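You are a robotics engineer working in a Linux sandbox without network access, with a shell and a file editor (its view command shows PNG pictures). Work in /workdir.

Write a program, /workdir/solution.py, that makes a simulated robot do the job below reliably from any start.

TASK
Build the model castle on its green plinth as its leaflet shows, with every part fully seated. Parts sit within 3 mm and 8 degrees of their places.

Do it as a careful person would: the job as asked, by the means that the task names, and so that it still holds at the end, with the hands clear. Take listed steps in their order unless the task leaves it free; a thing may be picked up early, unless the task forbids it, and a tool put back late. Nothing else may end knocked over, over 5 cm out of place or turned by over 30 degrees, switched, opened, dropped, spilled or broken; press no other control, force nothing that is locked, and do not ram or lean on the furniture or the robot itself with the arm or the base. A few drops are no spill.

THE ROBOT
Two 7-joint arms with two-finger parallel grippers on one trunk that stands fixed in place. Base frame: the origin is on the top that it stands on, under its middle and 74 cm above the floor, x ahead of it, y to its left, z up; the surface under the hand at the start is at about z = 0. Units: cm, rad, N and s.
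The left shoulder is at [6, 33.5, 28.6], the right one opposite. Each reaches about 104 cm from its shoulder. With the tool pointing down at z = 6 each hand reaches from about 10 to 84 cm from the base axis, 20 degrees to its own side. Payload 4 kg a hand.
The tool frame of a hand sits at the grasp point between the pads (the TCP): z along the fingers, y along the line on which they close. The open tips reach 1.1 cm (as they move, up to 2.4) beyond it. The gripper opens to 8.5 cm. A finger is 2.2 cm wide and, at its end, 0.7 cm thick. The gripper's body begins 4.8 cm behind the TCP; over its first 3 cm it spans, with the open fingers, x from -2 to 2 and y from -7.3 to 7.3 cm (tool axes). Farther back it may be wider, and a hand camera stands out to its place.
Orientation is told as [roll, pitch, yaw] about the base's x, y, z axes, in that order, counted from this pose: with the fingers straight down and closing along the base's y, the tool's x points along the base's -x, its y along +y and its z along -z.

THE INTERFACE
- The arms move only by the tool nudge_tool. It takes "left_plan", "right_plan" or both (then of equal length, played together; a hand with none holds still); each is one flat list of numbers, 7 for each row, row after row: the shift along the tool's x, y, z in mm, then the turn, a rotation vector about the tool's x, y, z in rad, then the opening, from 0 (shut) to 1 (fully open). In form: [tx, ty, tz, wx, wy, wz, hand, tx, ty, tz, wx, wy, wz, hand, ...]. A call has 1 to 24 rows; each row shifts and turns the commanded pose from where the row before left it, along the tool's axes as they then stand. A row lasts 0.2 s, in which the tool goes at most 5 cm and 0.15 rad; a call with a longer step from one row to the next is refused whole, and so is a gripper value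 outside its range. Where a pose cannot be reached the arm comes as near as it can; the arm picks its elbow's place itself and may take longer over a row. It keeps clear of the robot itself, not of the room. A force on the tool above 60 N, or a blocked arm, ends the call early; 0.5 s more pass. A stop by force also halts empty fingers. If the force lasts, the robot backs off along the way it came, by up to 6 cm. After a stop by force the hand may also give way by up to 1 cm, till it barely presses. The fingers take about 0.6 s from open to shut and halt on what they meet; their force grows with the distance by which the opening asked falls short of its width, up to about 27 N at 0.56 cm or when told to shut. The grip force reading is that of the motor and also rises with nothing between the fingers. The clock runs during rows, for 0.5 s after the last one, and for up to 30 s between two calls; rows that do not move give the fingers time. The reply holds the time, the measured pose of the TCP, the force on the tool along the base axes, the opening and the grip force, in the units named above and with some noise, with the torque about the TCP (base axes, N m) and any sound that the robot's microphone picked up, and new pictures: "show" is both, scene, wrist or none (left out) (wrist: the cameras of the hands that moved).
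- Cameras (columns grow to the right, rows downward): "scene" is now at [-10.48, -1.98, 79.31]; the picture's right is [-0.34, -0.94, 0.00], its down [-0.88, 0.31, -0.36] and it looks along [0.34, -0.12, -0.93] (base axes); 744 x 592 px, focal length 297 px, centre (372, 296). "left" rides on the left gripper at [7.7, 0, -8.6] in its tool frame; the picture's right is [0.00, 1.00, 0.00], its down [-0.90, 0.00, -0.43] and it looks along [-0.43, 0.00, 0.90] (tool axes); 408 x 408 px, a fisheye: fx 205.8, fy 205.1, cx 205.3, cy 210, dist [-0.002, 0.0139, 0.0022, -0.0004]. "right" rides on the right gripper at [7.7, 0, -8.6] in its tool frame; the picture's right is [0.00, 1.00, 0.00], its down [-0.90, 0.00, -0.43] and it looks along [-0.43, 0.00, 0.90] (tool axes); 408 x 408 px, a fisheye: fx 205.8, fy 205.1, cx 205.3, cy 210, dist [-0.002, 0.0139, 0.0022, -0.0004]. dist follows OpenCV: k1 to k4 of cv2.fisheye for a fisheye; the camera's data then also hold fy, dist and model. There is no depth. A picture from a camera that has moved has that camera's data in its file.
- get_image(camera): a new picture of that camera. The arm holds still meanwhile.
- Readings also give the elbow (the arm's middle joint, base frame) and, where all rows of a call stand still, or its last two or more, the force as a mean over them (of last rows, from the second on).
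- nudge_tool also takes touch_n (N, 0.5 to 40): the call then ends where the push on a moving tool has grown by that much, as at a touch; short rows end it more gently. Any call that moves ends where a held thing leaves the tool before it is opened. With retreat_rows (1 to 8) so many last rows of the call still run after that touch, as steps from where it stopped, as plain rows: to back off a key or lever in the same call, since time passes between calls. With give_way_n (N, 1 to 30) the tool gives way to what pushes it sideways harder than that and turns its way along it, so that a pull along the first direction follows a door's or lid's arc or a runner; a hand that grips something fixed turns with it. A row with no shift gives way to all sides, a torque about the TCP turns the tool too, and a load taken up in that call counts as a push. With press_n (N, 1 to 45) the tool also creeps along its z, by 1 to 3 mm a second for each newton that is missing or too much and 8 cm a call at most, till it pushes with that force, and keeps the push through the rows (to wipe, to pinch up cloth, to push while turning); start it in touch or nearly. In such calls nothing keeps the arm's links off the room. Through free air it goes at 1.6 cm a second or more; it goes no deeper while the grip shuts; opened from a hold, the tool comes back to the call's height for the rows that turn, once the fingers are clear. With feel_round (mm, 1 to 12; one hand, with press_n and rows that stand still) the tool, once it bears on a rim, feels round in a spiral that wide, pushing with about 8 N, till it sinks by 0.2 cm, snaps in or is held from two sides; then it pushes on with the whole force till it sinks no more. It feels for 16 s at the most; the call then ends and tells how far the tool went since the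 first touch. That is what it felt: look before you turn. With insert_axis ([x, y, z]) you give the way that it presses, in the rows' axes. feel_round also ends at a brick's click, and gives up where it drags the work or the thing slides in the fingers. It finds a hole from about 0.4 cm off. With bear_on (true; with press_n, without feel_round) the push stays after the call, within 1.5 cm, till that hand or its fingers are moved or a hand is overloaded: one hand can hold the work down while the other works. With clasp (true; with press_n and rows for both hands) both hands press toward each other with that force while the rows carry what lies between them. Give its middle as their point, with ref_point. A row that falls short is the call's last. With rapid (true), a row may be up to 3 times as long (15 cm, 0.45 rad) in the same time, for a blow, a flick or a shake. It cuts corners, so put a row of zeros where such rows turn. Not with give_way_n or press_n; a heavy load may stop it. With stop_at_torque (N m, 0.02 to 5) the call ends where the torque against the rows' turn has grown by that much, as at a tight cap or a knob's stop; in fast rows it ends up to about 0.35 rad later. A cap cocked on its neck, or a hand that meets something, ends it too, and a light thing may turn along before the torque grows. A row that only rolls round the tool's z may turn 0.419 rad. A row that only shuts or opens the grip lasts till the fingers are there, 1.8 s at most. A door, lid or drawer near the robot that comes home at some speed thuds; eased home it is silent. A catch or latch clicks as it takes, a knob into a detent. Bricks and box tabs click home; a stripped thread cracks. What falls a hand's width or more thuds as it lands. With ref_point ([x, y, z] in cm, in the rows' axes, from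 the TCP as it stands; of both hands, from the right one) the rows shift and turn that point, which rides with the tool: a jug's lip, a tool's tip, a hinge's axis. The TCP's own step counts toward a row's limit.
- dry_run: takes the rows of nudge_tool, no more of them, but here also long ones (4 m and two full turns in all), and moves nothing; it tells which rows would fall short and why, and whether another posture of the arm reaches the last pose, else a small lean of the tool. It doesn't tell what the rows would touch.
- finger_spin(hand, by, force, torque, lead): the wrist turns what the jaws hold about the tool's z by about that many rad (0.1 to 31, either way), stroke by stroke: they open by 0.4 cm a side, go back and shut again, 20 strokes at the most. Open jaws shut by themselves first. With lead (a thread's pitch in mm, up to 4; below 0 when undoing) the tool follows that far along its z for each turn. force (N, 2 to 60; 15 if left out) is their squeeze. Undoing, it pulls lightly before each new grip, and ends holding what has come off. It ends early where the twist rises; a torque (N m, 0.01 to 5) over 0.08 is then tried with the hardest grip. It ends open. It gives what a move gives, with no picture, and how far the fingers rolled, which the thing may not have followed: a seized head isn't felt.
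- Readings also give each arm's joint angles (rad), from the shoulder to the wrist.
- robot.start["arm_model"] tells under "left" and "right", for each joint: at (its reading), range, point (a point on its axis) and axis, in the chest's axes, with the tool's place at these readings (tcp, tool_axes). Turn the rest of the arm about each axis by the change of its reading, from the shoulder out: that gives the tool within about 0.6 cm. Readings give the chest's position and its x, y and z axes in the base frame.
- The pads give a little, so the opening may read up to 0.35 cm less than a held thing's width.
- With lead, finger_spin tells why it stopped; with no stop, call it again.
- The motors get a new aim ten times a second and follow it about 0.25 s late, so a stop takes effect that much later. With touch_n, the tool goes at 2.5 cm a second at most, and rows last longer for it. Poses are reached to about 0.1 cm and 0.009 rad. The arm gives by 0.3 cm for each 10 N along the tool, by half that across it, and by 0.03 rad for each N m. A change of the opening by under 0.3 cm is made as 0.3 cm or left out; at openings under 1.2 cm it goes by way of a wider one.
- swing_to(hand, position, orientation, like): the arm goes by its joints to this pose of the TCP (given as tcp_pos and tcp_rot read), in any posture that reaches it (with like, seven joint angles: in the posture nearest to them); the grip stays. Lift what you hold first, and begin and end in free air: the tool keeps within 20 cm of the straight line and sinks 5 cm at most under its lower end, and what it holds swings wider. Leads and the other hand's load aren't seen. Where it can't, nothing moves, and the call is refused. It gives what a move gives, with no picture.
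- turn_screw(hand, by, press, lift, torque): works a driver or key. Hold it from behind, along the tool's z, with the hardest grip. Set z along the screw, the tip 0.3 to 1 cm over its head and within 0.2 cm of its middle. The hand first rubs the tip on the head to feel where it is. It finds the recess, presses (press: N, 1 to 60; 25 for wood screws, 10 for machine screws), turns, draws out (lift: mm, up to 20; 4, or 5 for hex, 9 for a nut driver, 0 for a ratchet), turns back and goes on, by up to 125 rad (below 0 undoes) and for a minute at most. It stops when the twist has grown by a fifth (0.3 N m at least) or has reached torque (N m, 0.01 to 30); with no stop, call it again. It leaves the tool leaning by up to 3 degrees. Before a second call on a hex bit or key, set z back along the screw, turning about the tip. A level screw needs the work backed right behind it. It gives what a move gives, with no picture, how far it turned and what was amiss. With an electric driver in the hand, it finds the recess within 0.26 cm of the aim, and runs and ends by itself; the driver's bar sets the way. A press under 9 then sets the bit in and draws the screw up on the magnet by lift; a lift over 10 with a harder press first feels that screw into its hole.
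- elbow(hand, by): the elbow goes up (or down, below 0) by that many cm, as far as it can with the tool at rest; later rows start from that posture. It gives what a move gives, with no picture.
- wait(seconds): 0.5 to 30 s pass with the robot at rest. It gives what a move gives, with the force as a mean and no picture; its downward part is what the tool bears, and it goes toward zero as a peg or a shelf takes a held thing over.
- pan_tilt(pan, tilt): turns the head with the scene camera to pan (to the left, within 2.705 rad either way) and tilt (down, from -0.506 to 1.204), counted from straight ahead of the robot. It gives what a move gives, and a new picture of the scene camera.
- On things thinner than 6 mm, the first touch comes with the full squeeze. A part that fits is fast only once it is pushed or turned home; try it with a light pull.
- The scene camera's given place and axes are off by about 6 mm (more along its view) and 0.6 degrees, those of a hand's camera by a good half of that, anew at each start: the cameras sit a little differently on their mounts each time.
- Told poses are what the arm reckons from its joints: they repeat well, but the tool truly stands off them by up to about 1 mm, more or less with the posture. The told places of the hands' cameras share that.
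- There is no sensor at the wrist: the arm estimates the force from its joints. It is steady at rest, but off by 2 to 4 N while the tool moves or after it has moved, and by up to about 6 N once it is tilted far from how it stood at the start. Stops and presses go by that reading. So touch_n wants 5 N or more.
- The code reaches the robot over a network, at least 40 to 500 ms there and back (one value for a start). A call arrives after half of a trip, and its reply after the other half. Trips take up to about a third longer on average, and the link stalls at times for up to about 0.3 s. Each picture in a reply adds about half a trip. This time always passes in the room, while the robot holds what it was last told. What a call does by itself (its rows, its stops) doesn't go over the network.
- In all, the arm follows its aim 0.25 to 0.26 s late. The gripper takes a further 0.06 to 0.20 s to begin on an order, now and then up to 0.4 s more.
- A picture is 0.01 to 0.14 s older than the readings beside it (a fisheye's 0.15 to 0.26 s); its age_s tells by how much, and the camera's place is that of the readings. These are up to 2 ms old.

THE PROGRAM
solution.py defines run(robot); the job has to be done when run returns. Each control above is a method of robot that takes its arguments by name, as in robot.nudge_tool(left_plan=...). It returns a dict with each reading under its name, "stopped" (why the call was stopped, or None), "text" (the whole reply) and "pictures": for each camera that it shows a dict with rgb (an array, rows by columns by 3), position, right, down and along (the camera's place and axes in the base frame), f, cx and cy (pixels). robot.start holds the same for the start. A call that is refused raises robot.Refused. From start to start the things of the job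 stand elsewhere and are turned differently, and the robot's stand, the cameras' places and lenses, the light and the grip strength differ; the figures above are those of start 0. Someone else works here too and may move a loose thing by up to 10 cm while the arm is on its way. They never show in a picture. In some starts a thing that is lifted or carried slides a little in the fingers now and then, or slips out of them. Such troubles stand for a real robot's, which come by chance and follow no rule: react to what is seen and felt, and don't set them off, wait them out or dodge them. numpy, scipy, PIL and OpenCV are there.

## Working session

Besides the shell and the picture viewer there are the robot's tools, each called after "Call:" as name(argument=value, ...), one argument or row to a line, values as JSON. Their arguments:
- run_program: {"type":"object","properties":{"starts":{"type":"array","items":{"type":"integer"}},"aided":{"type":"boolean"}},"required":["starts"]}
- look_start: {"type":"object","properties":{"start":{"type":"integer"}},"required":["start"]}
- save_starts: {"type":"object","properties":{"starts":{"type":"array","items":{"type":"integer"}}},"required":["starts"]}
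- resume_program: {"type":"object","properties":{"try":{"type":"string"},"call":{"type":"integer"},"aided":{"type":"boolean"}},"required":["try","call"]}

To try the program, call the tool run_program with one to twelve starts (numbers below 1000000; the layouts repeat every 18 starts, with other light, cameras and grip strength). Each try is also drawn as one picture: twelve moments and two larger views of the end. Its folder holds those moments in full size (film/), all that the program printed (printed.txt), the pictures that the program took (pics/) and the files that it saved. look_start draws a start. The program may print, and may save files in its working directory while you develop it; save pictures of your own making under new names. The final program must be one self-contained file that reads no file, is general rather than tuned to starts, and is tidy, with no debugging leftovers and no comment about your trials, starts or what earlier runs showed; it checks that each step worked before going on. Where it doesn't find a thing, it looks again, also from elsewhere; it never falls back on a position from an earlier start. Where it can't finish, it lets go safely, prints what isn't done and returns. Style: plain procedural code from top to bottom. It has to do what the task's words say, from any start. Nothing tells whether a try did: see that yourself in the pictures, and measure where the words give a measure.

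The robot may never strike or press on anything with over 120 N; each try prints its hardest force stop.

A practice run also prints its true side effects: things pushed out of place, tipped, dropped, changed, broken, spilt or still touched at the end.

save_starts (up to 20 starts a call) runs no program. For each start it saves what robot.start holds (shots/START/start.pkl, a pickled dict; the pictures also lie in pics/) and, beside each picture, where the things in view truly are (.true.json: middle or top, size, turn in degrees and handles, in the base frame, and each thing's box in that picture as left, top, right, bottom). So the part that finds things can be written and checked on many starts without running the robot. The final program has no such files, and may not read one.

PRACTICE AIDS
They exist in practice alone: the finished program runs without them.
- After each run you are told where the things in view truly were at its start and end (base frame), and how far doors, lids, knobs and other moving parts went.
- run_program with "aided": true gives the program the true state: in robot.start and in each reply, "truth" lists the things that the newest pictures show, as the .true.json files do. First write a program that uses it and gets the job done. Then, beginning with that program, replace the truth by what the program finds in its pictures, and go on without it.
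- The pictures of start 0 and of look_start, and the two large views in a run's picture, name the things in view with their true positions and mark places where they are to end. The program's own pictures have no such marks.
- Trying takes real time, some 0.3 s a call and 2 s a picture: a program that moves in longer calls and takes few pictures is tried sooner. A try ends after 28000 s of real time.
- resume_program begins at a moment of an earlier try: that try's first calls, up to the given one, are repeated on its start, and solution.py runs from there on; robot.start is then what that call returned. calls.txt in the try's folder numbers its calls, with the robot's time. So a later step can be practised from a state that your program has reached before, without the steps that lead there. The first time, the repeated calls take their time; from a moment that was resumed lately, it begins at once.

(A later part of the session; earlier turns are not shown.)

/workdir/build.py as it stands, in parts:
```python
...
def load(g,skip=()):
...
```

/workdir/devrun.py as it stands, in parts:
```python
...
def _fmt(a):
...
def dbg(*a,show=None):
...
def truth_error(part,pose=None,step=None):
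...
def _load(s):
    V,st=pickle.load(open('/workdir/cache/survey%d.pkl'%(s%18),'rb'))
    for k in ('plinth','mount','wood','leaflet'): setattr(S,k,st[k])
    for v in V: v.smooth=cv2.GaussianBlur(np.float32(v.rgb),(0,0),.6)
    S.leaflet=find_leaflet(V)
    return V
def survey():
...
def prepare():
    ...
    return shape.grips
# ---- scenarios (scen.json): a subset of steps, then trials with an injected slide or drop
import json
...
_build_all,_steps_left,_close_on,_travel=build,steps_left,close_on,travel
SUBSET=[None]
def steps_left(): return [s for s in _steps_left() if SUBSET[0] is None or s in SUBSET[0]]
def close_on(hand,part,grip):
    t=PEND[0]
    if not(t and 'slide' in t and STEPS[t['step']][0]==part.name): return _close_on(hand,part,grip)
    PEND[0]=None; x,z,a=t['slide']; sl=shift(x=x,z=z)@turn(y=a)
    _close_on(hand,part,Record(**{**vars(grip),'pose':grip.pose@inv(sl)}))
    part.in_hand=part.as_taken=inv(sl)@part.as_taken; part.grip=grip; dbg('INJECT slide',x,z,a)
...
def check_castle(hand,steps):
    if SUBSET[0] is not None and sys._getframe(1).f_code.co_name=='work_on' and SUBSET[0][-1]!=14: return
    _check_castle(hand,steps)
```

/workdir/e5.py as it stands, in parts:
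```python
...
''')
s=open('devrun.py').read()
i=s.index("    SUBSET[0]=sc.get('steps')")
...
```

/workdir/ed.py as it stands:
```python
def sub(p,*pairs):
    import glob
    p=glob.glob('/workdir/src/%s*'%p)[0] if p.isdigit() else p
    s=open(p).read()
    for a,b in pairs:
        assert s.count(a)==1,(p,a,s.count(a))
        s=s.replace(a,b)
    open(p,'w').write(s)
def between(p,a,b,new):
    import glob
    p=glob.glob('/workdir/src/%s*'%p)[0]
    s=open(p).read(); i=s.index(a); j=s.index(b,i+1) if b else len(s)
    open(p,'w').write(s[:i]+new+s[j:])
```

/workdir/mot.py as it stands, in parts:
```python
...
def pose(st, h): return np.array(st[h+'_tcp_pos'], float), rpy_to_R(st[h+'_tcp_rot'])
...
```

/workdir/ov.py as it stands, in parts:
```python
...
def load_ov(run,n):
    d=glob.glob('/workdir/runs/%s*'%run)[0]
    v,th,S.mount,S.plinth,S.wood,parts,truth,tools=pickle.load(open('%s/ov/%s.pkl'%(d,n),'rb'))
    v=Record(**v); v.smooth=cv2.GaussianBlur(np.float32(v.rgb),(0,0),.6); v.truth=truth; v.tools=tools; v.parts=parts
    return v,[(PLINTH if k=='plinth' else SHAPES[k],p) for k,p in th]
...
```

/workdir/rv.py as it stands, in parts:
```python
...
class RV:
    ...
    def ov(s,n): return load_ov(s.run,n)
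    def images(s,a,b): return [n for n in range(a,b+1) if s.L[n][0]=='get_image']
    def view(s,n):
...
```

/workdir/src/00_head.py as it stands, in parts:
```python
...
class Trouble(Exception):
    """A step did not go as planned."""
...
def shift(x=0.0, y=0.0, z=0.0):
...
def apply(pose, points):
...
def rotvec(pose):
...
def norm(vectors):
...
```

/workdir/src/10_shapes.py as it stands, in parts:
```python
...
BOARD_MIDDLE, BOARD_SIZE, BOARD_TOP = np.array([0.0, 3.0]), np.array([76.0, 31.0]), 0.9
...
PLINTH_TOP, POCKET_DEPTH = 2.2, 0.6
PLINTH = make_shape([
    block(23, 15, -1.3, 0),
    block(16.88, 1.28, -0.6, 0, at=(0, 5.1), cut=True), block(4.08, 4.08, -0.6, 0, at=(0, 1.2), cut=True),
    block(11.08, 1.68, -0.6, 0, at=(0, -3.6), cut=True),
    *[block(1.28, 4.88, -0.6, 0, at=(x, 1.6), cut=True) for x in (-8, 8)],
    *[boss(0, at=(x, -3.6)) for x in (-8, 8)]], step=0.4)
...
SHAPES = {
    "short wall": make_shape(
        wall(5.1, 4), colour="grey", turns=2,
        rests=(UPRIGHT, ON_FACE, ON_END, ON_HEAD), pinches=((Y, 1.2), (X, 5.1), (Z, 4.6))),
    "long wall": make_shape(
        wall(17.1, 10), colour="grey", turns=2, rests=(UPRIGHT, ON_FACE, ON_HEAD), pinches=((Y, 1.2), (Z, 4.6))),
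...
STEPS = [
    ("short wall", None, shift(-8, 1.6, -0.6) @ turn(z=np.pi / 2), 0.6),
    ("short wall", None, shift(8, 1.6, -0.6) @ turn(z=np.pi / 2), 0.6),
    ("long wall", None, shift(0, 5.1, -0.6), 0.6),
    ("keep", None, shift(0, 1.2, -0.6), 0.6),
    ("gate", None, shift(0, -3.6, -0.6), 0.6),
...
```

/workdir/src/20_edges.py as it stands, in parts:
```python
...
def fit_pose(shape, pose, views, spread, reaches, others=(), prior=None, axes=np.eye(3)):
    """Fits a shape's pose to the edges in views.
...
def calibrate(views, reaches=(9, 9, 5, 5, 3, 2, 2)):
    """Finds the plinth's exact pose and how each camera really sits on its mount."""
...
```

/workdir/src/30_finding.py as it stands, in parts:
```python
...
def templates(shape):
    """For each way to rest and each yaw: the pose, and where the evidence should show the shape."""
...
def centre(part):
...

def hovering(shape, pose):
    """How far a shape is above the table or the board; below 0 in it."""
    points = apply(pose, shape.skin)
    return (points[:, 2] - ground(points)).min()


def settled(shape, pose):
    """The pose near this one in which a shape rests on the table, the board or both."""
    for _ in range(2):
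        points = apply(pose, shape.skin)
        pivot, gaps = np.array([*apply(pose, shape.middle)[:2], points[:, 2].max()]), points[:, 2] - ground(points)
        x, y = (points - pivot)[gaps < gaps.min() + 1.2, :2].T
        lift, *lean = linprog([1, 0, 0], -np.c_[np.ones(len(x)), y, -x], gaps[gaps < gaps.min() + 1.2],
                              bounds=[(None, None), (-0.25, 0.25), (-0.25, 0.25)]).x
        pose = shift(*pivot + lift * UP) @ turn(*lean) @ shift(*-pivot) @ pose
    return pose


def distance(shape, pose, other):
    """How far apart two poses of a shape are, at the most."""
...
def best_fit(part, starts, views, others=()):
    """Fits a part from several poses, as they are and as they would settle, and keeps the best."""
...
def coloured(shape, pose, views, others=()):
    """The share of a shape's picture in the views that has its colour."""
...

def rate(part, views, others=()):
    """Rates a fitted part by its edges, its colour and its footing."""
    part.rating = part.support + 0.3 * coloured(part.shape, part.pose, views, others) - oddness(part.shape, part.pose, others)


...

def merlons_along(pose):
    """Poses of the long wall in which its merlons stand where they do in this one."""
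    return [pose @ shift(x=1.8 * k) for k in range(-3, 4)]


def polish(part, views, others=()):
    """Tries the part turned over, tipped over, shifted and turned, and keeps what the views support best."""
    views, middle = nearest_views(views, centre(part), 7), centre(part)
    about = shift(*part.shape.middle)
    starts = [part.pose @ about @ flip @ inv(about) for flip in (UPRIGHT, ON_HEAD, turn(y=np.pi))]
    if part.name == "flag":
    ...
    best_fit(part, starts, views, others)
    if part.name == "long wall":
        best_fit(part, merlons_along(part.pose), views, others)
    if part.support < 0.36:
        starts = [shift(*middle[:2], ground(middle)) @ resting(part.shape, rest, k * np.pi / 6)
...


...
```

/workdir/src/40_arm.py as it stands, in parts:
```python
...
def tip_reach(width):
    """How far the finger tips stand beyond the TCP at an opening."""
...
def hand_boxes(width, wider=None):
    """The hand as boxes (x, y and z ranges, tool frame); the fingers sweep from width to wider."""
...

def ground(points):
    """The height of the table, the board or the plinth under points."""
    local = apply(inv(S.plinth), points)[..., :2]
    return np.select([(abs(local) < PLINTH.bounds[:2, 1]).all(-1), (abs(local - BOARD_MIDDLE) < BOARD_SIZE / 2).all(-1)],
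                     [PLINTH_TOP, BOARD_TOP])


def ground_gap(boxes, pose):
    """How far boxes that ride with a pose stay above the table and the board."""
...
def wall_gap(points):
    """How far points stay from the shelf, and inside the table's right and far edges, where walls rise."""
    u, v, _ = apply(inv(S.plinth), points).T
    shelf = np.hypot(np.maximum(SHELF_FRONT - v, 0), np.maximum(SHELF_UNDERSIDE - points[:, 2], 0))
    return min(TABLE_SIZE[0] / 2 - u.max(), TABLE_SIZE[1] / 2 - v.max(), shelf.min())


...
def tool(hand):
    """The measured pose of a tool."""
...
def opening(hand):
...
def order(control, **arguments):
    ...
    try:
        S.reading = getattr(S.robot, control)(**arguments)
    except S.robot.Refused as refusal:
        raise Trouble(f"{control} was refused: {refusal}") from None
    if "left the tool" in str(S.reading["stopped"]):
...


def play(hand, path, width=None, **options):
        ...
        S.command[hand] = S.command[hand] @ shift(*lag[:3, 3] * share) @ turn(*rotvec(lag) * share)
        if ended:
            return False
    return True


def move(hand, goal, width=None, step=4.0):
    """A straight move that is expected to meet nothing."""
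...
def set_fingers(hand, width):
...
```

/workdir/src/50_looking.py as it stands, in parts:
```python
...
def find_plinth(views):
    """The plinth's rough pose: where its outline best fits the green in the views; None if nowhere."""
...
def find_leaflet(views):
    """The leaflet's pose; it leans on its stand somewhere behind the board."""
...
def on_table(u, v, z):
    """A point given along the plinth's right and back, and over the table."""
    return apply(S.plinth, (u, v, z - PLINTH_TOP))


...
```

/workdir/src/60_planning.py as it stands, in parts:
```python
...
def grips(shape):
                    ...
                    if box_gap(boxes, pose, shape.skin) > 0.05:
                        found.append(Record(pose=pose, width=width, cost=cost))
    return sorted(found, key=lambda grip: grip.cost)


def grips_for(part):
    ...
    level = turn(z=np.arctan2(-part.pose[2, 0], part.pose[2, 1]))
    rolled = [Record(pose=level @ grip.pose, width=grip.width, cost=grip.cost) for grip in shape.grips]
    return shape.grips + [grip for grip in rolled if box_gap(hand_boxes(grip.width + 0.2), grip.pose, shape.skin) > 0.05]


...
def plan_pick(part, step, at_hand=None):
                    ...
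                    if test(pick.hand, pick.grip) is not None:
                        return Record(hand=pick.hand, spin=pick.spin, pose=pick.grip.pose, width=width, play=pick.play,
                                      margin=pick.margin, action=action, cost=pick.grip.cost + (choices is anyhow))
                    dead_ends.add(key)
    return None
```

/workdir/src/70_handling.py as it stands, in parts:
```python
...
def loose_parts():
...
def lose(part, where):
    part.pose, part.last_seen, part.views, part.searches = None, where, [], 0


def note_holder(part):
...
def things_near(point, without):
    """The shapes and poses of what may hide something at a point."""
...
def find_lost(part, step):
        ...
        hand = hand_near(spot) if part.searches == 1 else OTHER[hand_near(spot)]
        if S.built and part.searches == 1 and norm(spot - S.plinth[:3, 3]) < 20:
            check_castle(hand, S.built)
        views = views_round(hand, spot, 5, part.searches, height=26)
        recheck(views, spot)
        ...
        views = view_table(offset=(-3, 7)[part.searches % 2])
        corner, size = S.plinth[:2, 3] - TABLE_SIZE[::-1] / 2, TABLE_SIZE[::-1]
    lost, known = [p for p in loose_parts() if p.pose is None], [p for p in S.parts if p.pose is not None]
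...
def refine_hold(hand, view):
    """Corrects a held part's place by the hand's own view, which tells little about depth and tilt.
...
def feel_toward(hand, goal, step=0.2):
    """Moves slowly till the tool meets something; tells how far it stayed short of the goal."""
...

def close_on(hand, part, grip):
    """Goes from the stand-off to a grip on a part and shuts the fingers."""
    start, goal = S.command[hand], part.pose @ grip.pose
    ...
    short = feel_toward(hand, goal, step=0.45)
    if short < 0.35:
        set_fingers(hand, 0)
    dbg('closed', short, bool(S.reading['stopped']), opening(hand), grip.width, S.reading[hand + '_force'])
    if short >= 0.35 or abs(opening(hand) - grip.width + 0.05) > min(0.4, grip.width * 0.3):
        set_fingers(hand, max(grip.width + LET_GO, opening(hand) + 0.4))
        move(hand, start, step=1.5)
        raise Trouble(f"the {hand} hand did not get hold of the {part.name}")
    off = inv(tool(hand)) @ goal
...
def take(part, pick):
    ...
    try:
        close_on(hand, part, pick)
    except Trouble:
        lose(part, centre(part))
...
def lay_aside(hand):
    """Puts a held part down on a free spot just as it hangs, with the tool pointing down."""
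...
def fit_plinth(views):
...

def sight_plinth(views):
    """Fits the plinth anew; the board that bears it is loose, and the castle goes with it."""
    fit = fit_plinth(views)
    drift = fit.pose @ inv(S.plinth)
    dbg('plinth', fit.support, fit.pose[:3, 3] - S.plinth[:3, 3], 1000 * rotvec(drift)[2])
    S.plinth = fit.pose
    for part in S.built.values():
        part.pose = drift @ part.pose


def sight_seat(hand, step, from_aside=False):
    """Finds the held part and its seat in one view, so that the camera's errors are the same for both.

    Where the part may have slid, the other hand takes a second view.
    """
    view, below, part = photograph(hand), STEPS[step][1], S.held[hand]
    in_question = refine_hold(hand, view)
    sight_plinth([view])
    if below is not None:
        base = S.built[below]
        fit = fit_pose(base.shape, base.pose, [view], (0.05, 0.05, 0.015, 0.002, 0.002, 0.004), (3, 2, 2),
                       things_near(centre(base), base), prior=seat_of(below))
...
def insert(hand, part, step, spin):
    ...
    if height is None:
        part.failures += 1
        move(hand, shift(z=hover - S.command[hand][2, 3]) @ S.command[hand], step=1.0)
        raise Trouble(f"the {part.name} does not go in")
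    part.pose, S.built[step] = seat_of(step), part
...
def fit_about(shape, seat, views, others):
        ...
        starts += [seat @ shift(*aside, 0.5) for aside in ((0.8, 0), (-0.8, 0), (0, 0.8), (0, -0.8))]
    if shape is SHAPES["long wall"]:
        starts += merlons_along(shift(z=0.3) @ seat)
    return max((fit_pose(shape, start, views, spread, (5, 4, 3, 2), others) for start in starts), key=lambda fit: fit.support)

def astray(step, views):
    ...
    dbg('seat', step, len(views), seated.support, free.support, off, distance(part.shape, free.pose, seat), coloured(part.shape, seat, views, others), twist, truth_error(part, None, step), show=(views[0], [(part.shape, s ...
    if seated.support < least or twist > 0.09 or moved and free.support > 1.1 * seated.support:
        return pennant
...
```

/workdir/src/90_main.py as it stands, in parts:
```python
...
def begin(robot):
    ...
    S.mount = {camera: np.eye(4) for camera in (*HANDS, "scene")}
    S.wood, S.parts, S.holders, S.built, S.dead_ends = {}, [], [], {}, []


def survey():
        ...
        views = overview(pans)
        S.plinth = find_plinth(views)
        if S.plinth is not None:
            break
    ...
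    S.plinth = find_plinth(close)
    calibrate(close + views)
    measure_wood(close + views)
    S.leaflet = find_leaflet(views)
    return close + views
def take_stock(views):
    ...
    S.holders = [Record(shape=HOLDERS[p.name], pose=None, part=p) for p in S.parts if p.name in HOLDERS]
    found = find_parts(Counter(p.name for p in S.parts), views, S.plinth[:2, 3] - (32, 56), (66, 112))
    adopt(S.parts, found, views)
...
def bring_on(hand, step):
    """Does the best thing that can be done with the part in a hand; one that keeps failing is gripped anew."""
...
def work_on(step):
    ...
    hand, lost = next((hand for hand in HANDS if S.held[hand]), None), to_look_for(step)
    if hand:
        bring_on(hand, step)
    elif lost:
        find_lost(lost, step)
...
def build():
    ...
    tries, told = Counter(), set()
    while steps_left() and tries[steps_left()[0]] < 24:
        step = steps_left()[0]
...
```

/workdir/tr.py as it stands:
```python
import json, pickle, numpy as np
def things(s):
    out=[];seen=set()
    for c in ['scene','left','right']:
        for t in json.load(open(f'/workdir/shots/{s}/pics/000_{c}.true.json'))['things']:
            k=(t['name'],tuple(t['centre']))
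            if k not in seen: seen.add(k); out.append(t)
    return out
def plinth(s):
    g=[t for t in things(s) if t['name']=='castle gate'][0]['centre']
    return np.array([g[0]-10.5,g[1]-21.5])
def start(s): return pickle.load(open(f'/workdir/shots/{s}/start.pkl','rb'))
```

View /workdir/v/ov.png

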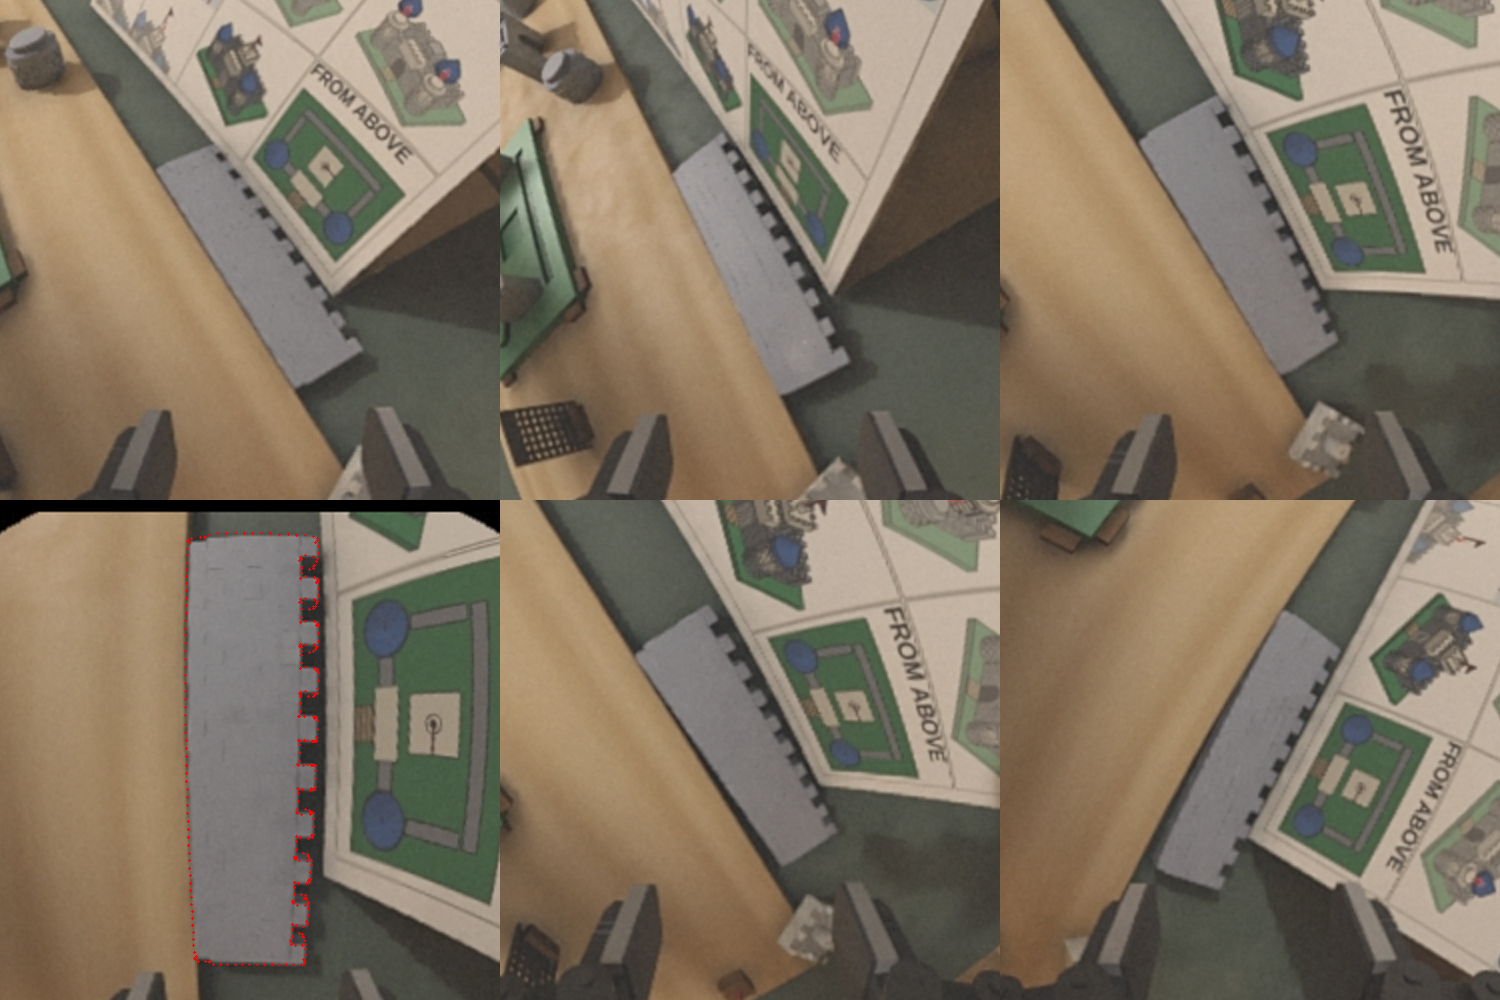

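```bash
cd /workdir && awk '$1>=571' runs/024_start57/dbg.txt | grep -v "elbow\|swing\|recheck\|hold \|on seat\|closer\|pressed\|before grip" | cut -c1-150 | head -60; for s in 52 53; do awk '/STEP 14/{f=1} f' runs/024_start$s/dbg.txt | grep "seat 14\|UNSEATED\|touch\|measured\|SLID" | cut -c1-150; echo; done
```

```text
 571 1418 | inspected long wall 3 0.49 0.49 [0.014 -0.035 0.031] T[-0.11 0.08 0.06] yaw+0 tilt 90/90
 571 1421 | pick right hand over 4.60 1.12 0.15 1.57 0.01
 577 1431 | closed 0.10 False 4.55 4.60 (2.30 0.40 -2.30)
 578 1434 | action hand over
 586 1465 | measured 0.26 0.54 0.55 T[0.07 -0.00 0.02] yaw+0 tilt 52/52 T[0.03 0.06 -0.12] yaw-0 tilt 51/52 <ov29>
 586 1465 | offered T[0.04 0.06 -0.11] yaw-0 tilt 51/52 <ov30>
 589 1472 | closed 0.09 False 1.20 1.20 (-1.80 -2.60 2.00)
 594 1488 | action place
 597 1503 | plinth 0.13 [0.12 0.02 -0.00] -1.44
 600 1512 | plinth 0.14 [0.03 0.21 0.00] 0.79
 602 1517 | touch 0 [-0.08 0.02 0.58] (-0.10 -2.00 1.60) True T[0.07 -0.04 -0.53] yaw-1 tilt 0/1
 605 1523 | plinth 0.13 [0.05 0.13 0.00] 1.77
 607 1528 | touch 1 [0.01 0.08 0.51] (0.00 -0.90 1.00) True T[0.03 -0.01 -0.53] yaw-1 tilt 0/1
 611 1539 | seat 2 1 0.28 0.32 1.90 1.96 0.47 0 T[-2.67 -0.11 2.37] yaw-1 tilt 0/90 <ov34>
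 623 1565 | plinth 0.13 [-0.00 0.16 0.00] -9.19
 623 1567 | seat 2 4 0.12 0.17 0.70 1.44 0.50 0 T[-2.67 0.00 2.37] yaw-1 tilt 0/90 <ov35>
 623 1567 | UNSEATED 2
 641 1597 | plinth 0.17 [-0.14 0.07 0.00] -7.18
 641 1598 | seat 1 4 0.16 0.23 0.77 1.16 0.14 0 T[3.91 -0.22 -0.02] yaw+3 tilt 0/0 <ov36>
 641 1598 | UNSEATED 1
 641 1598 | seat 0 4 0.21 0.24 0.56 1.12 0.22 0 T[2.87 -0.13 -0.03] yaw+4 tilt 0/0 <ov37>
 641 1598 | UNSEATED 0
 685 1717 | search 1 ((tower foot 0.65 [43.03 9.93 3.04] T[0.13 0.03 -0.06] yaw+0 tilt 2/0) (short wall 0.47 [28.06 -5.80 4.08] T[-0.14 -0.00 0.18] ya
 693 1738 | inspected short wall 3 0.51 0.39 [-0.01 -0.03 -0.21] T[0.14 -0.01 0.18] yaw+1 tilt 1/0
 717 1784 | search 1 ((turret 0.49 [15.91 12.07 3.12] T[0.01 0.07 0.02] yaw+0 tilt 1/0))
 725 1799 | inspected short wall 3 0.53 0.42 [0.05 -0.01 -0.33] T[0.13 0.05 0.20] yaw-0 tilt 1/0
 725 1800 | pick left place 1.20 0.22 0.60 0.00 0.02
 732 1811 | closed 0.05 False 1.20 1.20 (-0.40 -2.80 3.60)
 733 1814 | action place
 735 1816 | plinth 0.16 [-0.11 0.18 -0.00] -5.59
 738 1821 | plinth 0.14 [0.058 0.015 0.001] -3.35
 740 1824 | touch 0 [0.00 -0.04 0.81] (-0.30 -0.30 2.90) True T[-0.11 0.16 -0.63] yaw-0 tilt 0/0
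 743 1829 | plinth 0.16 [0.025 0.013 0.001] -3.70
 745 1834 | touch 1 [-0.03 0.06 0.60] (0.30 -1.30 2.00) True T[0.05 -0.04 -0.63] yaw+1 tilt 0/0
 748 1839 | plinth 0.14 [0.04 -0.06 0.00] -0.26
 750 1843 | touch 2 [-0.02 -0.04 0.61] (-0.10 -1.40 1.90) True T[0.08 0.10 -0.62] yaw-0 tilt 0/1
 752 1890 | felt 0.59 False T[0.18 0.20 -0.62] yaw+1 tilt 0/0
 754 1892 | plinth 0.14 [-0.08 -0.10 -0.00] 3.13
 756 1896 | touch 3 [0.14 0.00 0.62] (-0.70 -1.20 1.50) True T[-0.12 0.01 -0.63] yaw-0 tilt 0/0
 759 1903 | TROUBLE the short wall does not go in
 760 1906 | action place
 762 1908 | plinth 0.17 [-0.09 0.04 -0.00] -2.38
 770 1927 | measured 0.18 0.57 0.53 T[-0.07 0.06 -0.03] yaw-0 tilt 0/1 T[-0.07 0.11 0.08] yaw-0 tilt 1/1 <ov45>
 773 1932 | plinth 0.14 [0.028 0.003 -0.002] -5.24
 775 1936 | touch 0 [-0.00 -0.05 0.61] (0.00 -0.20 2.30) True T[-0.02 0.04 -0.63] yaw-1 tilt 0/0
 778 1941 | plinth 0.14 [0.011 0.044 -0.001] -2.95
 780 1944 | touch 1 [-0.08 -0.04 0.58] (-0.30 -0.40 2.30) True T[0.12 0.08 -0.63] yaw+0 tilt 0/0
 783 1949 | plinth 0.14 [-0.04 -0.07 0.00] -5.43
 785 1953 | touch 2 [0.09 -0.01 0.61] (-0.20 -2.10 1.70) True T[-0.08 -0.00 -0.63] yaw-0 tilt 0/0
 787 1997 | felt 0.60 False T[0.02 -0.10 -0.63] yaw+1 tilt 0/0
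 789 1999 | plinth 0.16 [-0.06 0.01 -0.00] -8.84
 791 2004 | touch 3 [-0.25 0.01 0.60] (-0.20 -0.40 1.50) True T[0.22 -0.01 -0.63] yaw-1 tilt 0/0
 794 2009 | plinth 0.17 [-0.09 0.00 0.00] -19.18
 796 2013 | touch 4 [0.27 -0.07 0.62] (-1.30 -1.80 1.60) True T[-0.21 0.16 -0.63] yaw+0 tilt 0/1
 799 2018 | plinth 0.22 [0.002 -0.003 -0.005] -12.48
 801 2023 | touch 5 [-0.26 -0.00 0.59] (0.00 -2.10 2.20) True T[0.29 0.03 -0.63] yaw-0 tilt 0/0
 803 2068 | felt 0.59 False T[0.39 -0.17 -0.63] yaw+1 tilt 0/1
 805 2070 | plinth 0.24 [0.009 0.004 0.009] -3.50
 807 2074 | touch 6 [0.26 -0.03 0.60] (-1.60 -1.00 1.50) True T[-0.18 0.02 -0.62] yaw+0 tilt 0/0
 810 2079 | plinth 0.22 [-0.043 0.006 -0.011] -2.80
 574 1463 | measured 0.43 0.38 0.37 T[-0.02 0.12 -0.02] yaw-1 tilt 0/0 T[-0.01 0.33 0.22] yaw-1 tilt 2/0 <ov63>
 579 1477 | touch 0 [0.07 0.09 0.09] (-0.40 0.20 0.40) True T[-0.15 0.04 -0.06] yaw-2 tilt 0/0
 582 1482 | seat 14 1 0.38 0.43 0.41 0.78 1.24 0.06 T[-0.15 0.04 -0.06] yaw-2 tilt 0/0 <ov65>
 591 1497 | seat 14 4 0.50 0.54 0.17 0.16 1.25 0.10 T[-0.15 0.10 -0.07] yaw-2 tilt 0/0 <ov66>
 591 1497 | UNSEATED 14
 617 1569 | measured 0.21 0.19 0.21 T[0.01 0.13 0.07] yaw-2 tilt 0/1 T[0.01 0.12 0.24] yaw-2 tilt 3/1 <ov69>
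 622 1582 | touch 0 [0.01 0.05 0.21] (-0.60 0.40 3.00) True T[-0.01 0.06 -0.17] yaw-1 tilt 0/1
 635 1611 | seat 14 4 0.46 0.55 0.20 0.22 1.18 0.02 T[-0.01 0.15 -0.08] yaw-1 tilt 0/1 <ov71>
 643 1624 | seat 14 4 0.43 0.52 0.17 0.20 1.12 0.03 T[-0.05 0.09 -0.09] yaw-1 tilt 0/1 <ov72>

 653 1685 | measured 1.98 0.52 0.42 T[-0.22 0.15 1.93] yaw-2 tilt 0/5 T[-0.21 -0.02 0.00] yaw-2 tilt 2/5 <ov78>
 653 1685 | SLID 1.98
 658 1703 | measured 0.20 0.50 0.49 T[-0.14 -0.06 -0.06] yaw-2 tilt 0/6 T[-0.14 -0.07 0.14] yaw-2 tilt 0/6 <ov80>
 658 1703 | SLID 0.20
 663 1712 | touch 0 [0.03 -0.06 1.56] (-0.60 -0.30 -0.40) True T[-0.01 -0.09 -1.43] yaw-3 tilt 0/5
 668 1724 | touch 1 [-0.18 0.05 1.49] (-0.50 1.80 1.30) True T[-0.05 -0.11 -1.43] yaw-4 tilt 0/4
 673 1740 | touch 2 [0.03 0.04 0.13] (-0.60 -0.70 -0.20) True T[-0.09 0.16 -0.03] yaw-4 tilt 0/4
 676 1743 | seat 14 1 0.31 0.41 0.29 0.49 1.32 0.08 T[-0.09 0.16 -0.03] yaw-4 tilt 0/4 <ov84>
 685 1756 | seat 14 4 0.46 0.53 0.11 0.27 1.23 0.04 T[-0.11 0.11 -0.04] yaw-4 tilt 0/4 <ov85>
 695 1769 | seat 14 4 0.39 0.55 0.22 0.39 1.13 0.15 T[-0.13 0.18 -0.03] yaw-4 tilt 0/4 <ov86>
 695 1769 | UNSEATED 14
 720 1832 | measured 0.15 0.25 0.26 T[-0.00 0.04 0.07] yaw+0 tilt 0/0 T[-0.00 0.13 0.09] yaw+0 tilt 1/0 <ov96>
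 725 1844 | touch 0 [0.04 0.02 0.17] (0.10 0.20 2.60) True T[0.06 0.09 -0.03] yaw+1 tilt 0/0
 738 1871 | seat 14 4 0.42 0.48 0.19 0.28 1.21 0.09 T[0.10 0.15 -0.03] yaw+1 tilt 0/1 <ov98>
 750 1896 | seat 14 4 0.47 0.51 0.14 0.23 1.22 0.07 T[0.08 0.10 -0.04] yaw+1 tilt 0/1 <ov99>
```

```bash
cd /workdir && grep -h "| plinth " runs/02[1-3]_start*/dbg.txt runs/024_start{49,50,51,52,53}/dbg.txt | awk '{print $5}' | sort -n | awk '{a[NR]=$1} END{print NR,a[1],a[2],a[3],a[5],a[10],a[20],a[50],a[int(NR/2)]}'; grep -n "S\.plinth" src/*.py | grep -v "dbg(" | cut -c1-60 | awk -F: '{print $1}' | uniq -c; grep -n "plinth" devinit.py fake.py t3.py | cut -c1-160
```

```text
638 0.33 0.35 0.35 0.36 0.39 0.42 0.48 0.60
      5 src/20_edges.py
      3 src/30_finding.py
      3 src/40_arm.py
      4 src/50_looking.py
      3 src/60_planning.py
      9 src/70_handling.py
      4 src/90_main.py
devinit.py:1:from tr import things as _things, plinth as _plinth
devinit.py:7:    p=_plinth(s); S.plinth=shift(p[0],p[1],2.2)@turn(z=-np.pi/2)
devinit.py:8:    S.leaflet=S.plinth@shift(0,22.5,-1.8)@turn(x=-0.523)
t3.py:10:        for h in HANDS: park(OTHER[h]); n+=len(view_plinth(h))
t3.py:16:    print(s,S.plinth[:2,3].round(),out,joints_of('left').round(1)[[0,2]],joints_of('right').round(1)[[0,2]],r.rows,getattr(r,'swings',0),getattr(r,'elb
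```

```bash
cd /workdir && python3 - <<'E'
from ed import *
sub('40',
('''def ground(points):
    """The height of the table, the board or the plinth under points."""
    local = apply(inv(S.plinth), points)[..., :2]
    return np.select([(abs(local) < PLINTH.bounds[:2, 1]).all(-1), (abs(local - BOARD_MIDDLE) < BOARD_SIZE / 2).all(-1)],
                     [PLINTH_TOP, BOARD_TOP])
''','''def ground(points, inset=0.0):
    """The height of the table, the board or the plinth under points, with their edges drawn in by inset."""
    local = apply(inv(S.plinth), points)[..., :2]
    on_plinth = (abs(local) < PLINTH.bounds[:2, 1] - inset).all(-1)
    on_board = (abs(local - BOARD_MIDDLE) < BOARD_SIZE / 2 - inset).all(-1)
    return np.select([on_plinth, on_board], [PLINTH_TOP, BOARD_TOP])
'''),
('''    u, v, _ = apply(inv(S.plinth), points).T
    shelf''','''    u, v, _ = apply(inv(S.table), points).T
    shelf'''),
('''    try:
        S.reading = getattr(S.robot, control)(**arguments)
''','''    try:
        S.reading = getattr(S.robot, control)(**arguments)
'''),
('''        if ended:
            return False
''','''        if ended:
            S.disturbed |= bool(S.reading["stopped"] and not options)
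            return False
'''))
sub('50',('''    """A point given along the plinth's right and back, and over the table."""
    return apply(S.plinth,''','''    """A point given to the right of the table's middle, behind it and over it."""
    return apply(S.table,'''))
sub('30',
('''def hovering(shape, pose):
    """How far a shape is above the table or the board; below 0 in it."""
    points = apply(pose, shape.skin)
    return (points[:, 2] - ground(points)).min()
''','''def over_ground(points):
    """How high a thing's points are over the ground; a step that it barely overlaps stands beside it."""
    return points[:, 2] - np.minimum(ground(points), ground(points, inset=0.4).max())


def hovering(shape, pose):
    """How far a shape is above the table or the board; below 0 in it."""
    return over_ground(apply(pose, shape.skin)).min()
'''),
('''points[:, 2].max()]), points[:, 2] - ground(points)
''','''points[:, 2].max()]), over_ground(points)
'''),
('''        best_fit(part, merlons_along(part.pose), views, others)
''','''        best_fit(part, [by_merlons(part.pose, views, others)], views, others)
'''))
between('30','def merlons_along(pose):','def polish(','')
sub('30',('''def rate(part, views, others=()):''','''def by_merlons(pose, views, others):
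    """The long wall's pose, moved along by whole merlons to where the views best show its ends."""
    def merit(pose):
        fit = fit_pose(SHAPES["long wall"], pose, views, [0.01] * 3 + [0.001] * 3, (2,), others)
        return fit.support + 0.3 * coloured(SHAPES["long wall"], pose, views, others)

    return max((pose @ shift(x=1.8 * k) for k in range(-3, 4)), key=merit)


def rate(part, views, others=()):'''))
sub('60',
('''found.append(Record(pose=pose, width=width, cost=cost))''','''found.append(Record(pose=pose, width=width, depth=depth, cost=cost))'''),
('''[Record(pose=level @ grip.pose, width=grip.width, cost=grip.cost) for grip''','''[Record(**{**vars(grip), "pose": level @ grip.pose}) for grip'''),
('''                        return Record(hand=pick.hand, spin=pick.spin, pose=pick.grip.pose, width=width, play=pick.play,
                                      margin=pick.margin, action=action, cost=pick.grip.cost + (choices is anyhow))
''','''                        return Record(hand=pick.hand, spin=pick.spin, pose=pick.grip.pose, width=width,
                                      depth=pick.grip.depth, play=pick.play, margin=pick.margin, action=action,
                                      cost=pick.grip.cost + (choices is anyhow))
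'''))
sub('70',
('''    part.pose, part.last_seen, part.views, part.searches = None, where, [], 0
''','''    part.pose, part.last_seen, part.views, part.searches = None, where, [], 0
    S.disturbed = True
'''),
('''        if S.built and part.searches == 1 and norm(spot - S.plinth[:3, 3]) < 20:
            check_castle(hand, S.built)
''',''),
('''corner, size = S.plinth[:2, 3] - TABLE''','''corner, size = S.table[:2, 3] - TABLE'''),
('''def close_on(hand, part, grip):
    """Goes from the stand-off to a grip on a part and shuts the fingers."""''','''def close_on(hand, part, grip, to_ground=False):
    """Goes from the stand-off to a grip on a part, or on till the tips all but touch the ground, and shuts the fingers."""'''),
('''    if short < 0.35:
        set_fingers(hand, 0)
''','''    if short < 0.35:
        if to_ground:
            feel_toward(hand, goal @ shift(z=0.6), step=0.1)
            dbg('ground', (inv(goal) @ tool(hand))[:3, 3], S.reading[hand + '_force'], bool(S.reading['stopped']))
            move(hand, S.command[hand] @ shift(z=tip_reach(opening(hand)) - tip_reach(grip.width) - 0.04))
        set_fingers(hand, 0)
'''),
('''        close_on(hand, part, pick)
''','''        close_on(hand, part, pick, to_ground=pick.depth < 0.6 and ground_gap(hand_boxes(pick.width), goal) < 0.35)
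'''),
('''    if shape is SHAPES["long wall"]:
        starts += merlons_along(shift(z=0.3) @ seat)
''',''),
('''twist > 0.09 or''','''twist > 0.12 or'''),
('''    in_question = refine_hold(hand, view)
    sight_plinth([view])
''','''    in_question = refine_hold(hand, view)
    if not sight_plinth([view]):
        S.disturbed = True
        raise Trouble("the plinth is not where it was seen")
'''),
('''    sight_plinth(views)
    for step in sorted''','''    sight_plinth(views)
    S.disturbed = False
    for step in sorted'''),
('''        part.failures += 1
        move(hand, shift(z=hover''','''        part.failures += 1
        S.disturbed |= part.failures == 2
        move(hand, shift(z=hover'''))
between('70','def sight_plinth(views):','def sight_seat(','''def sight_plinth(views):
    """Fits the plinth anew, and tells whether it stands as it did. The board is loose; all on it goes with it."""
    fit = fit_plinth(views)
    rough = find_plinth(views) if fit.support < 0.36 and views else None
    if rough is not None:
        wide = fit_pose(PLINTH, rough, views, (1, 1, 0.015, 0.0005, 0.0005, 0.05), (12, 9, 6, 4, 3, 2))
        fit = wide if wide.support > 1.2 * fit.support else fit
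    drift, pushed = fit.pose @ inv(S.plinth), distance(PLINTH, fit.pose, S.plinth) > 0.7
    dbg('plinth', fit.support, fit.pose[:3, 3] - S.plinth[:3, 3], 1000 * rotvec(drift)[2], 'PUSHED' * bool(pushed))
    if fit.support > 0.25:
        on_board = [p for p in loose_parts() + S.holders if pushed and p.pose is not None and ground(centre(p)) > 0]
        for thing in [*S.built.values(), *on_board]:
            thing.pose, thing.views = drift @ thing.pose, []
        S.plinth = fit.pose
    return fit.support > 0.25 and not pushed


''')
sub('90',
('''S.dead_ends = {}, [], [], {}, []
''','''S.dead_ends = {}, [], [], {}, []
    S.disturbed = False  # whether something has happened that may have upset the castle
'''),
('''        S.plinth = find_plinth(views)
        if S.plinth is not None:''','''        S.table = S.plinth = find_plinth(views)
        if S.plinth is not None:'''),
('''    calibrate(close + views)
''','''    calibrate(close + views)
    S.table = S.plinth
'''),
('''views, S.plinth[:2, 3] - (32, 56)''','''views, S.table[:2, 3] - (32, 56)'''),
('''    if hand:
        bring_on(hand, step)
''','''    if S.disturbed:
        check_castle(OTHER[hand or "left"], S.built)
    elif hand and S.held[hand].name != STEPS[step][0]:
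        lay_aside(hand)
    elif hand:
        bring_on(hand, step)
'''),
('''        check_castle(hand, S.built)
''','''        check_castle(hand or "right", S.built)
'''),
('''tries[steps_left()[0]] < 24''','''tries[steps_left()[0]] < 30'''))
sub('devrun.py',('''    S.leaflet=find_leaflet(V)
''','''    S.table=S.plinth; S.leaflet=find_leaflet(V)
'''),
('''def close_on(hand,part,grip):''','''def close_on(hand,part,grip,to_ground=False):'''),
('''return _close_on(hand,part,grip)''','''return _close_on(hand,part,grip,to_ground)'''),
('''=='work_on' and SUBSET[0][-1]!=14: return''','''=='work_on' and SUBSET[0][-1]!=14 and not S.disturbed: return'''))
sub('devinit.py',('S.plinth=shift(p[0]','S.table=S.plinth=shift(p[0]'))
sub('ov.py',("    v=Record(**v);","    S.table=S.plinth; v=Record(**v);"))
E
cat > t13.py <<'E'
from rv import *
import devrun as D, time
D.dbg=lambda *a,**k: print(*[D._fmt(x) for x in a])
prepare()
for sh in SHAPES.values(): sh.templates=list(templates(sh))
r=RV('024_start57'); st=pickle.load(open(sorted(glob.glob(r.d+'/state*.pkl'))[0],'rb'))[0]; S.leaflet=st['leaflet']
v,th=r.ov(24); S.holders=[]; S.parts=[Record(name=n,shape=SHAPES[n],pose=p) for n,p in v.parts]; S.robot=Record(truth=v.truth)
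w=[p for p in S.parts if p.name=='long wall'][0]; start=w.pose
for a,b in ((247,255),(276,283),(302,308)):
  V=[r.view(n) for n in r.images(a,b)]; S.robot=Record(truth=V[-1].truth)
  for k in (0,1,-2):
    w.pose=start@shift(x=1.8*k); polish(w,V,things_near(centre(w),w)); q=settled(w.shape,w.pose); print(a,k,round(w.rating,2),truth_error(w),round(distance(w.shape,q,w.pose),2))
# pushed board
for o,n in ((31,None),(34,None),(35,(612,623))):
    v,th=r.ov(o); S.parts=[Record(name=n_,shape=SHAPES[n_],pose=p) for n_,p in v.parts]; S.built={}; S.held={'left':None,'right':None}
    V=[v] if n is None else [r.view(k) for k in r.images(*n)]; t=time.time(); print(sight_plinth(V),S.plinth[:3,3].round(2),round(time.time()-t,1),[(t['centre'],t['yaw']) for t in V[0].truth if 'plinth' in t['name']])
E
python3 t13.py
```

```text
247 0 0.76 T[-0.04 0.06 -0.06] yaw-0 tilt 88/90 0.16
247 1 0.76 T[-0.04 0.06 -0.06] yaw-0 tilt 88/90 0.16
247 -2 0.76 T[-0.04 0.06 -0.06] yaw-0 tilt 88/90 0.16
276 0 0.58 T[-0.09 0.06 0.02] yaw-0 tilt 91/90 1.02
276 1 0.58 T[-0.09 0.06 0.02] yaw-0 tilt 91/90 1.03
276 -2 0.55 T[-0.08 0.07 -0.01] yaw-0 tilt 90/90 1.11
302 0 0.58 T[-0.01 0.02 0.05] yaw-0 tilt 91/90 0.96
302 1 0.58 T[-0.01 0.02 0.05] yaw-0 tilt 91/90 0.96
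302 -2 0.55 T[0.01 0.02 0.01] yaw-0 tilt 89/90 1.13
plinth 0.50 [-3.24 0.96 0.02] -80.11 PUSHED
False [27.28  2.37  2.19] 0.7 []
plinth 0.60 [-3.47 0.58 0.00] -83.75 PUSHED
False [27.26  2.35  2.17] 0.7 []
plinth 0.44 [-3.48 0.34 0.04] -82.99 PUSHED
False [27.25  2.26  2.22] 2.4 []
```

```bash
cd /workdir && python3 - <<'E'
from ed import *
sub('90',('check_castle(hand or "right", S.built)','check_castle(hand, S.built)'))
import json
S={str(s):dict(steps=[2],trials=[dict(step=2)]) for s in (57,75,93)}
S['45']=dict(steps=[3,13,14],trials=[dict(step=14,slide=x) for x in ([0,.8,.1],[.2,1.5,-.08],[0,.4,.15],[-.2,.3,-.1])])
S['43']=dict(steps=[4,5],trials=[dict(step=5,slide=x) for x in ([0,.8,.1],[.3,1.6,-.08],[0,.4,.15])]+[dict(step=5,drop=.5,via=[20,-14]),dict(step=5,drop=.3,via=[-20,-5])])
S['46']=dict(steps=[3,13,14],trials=[dict(step=14,drop=.3),dict(step=14,drop=.1,via=[16,-16]),dict(step=14,drop=.2,via=[-14,10])])
json.dump(S,open('scen.json','w'))
E
python3 -c "import devrun"
```

```text
(no output)
```

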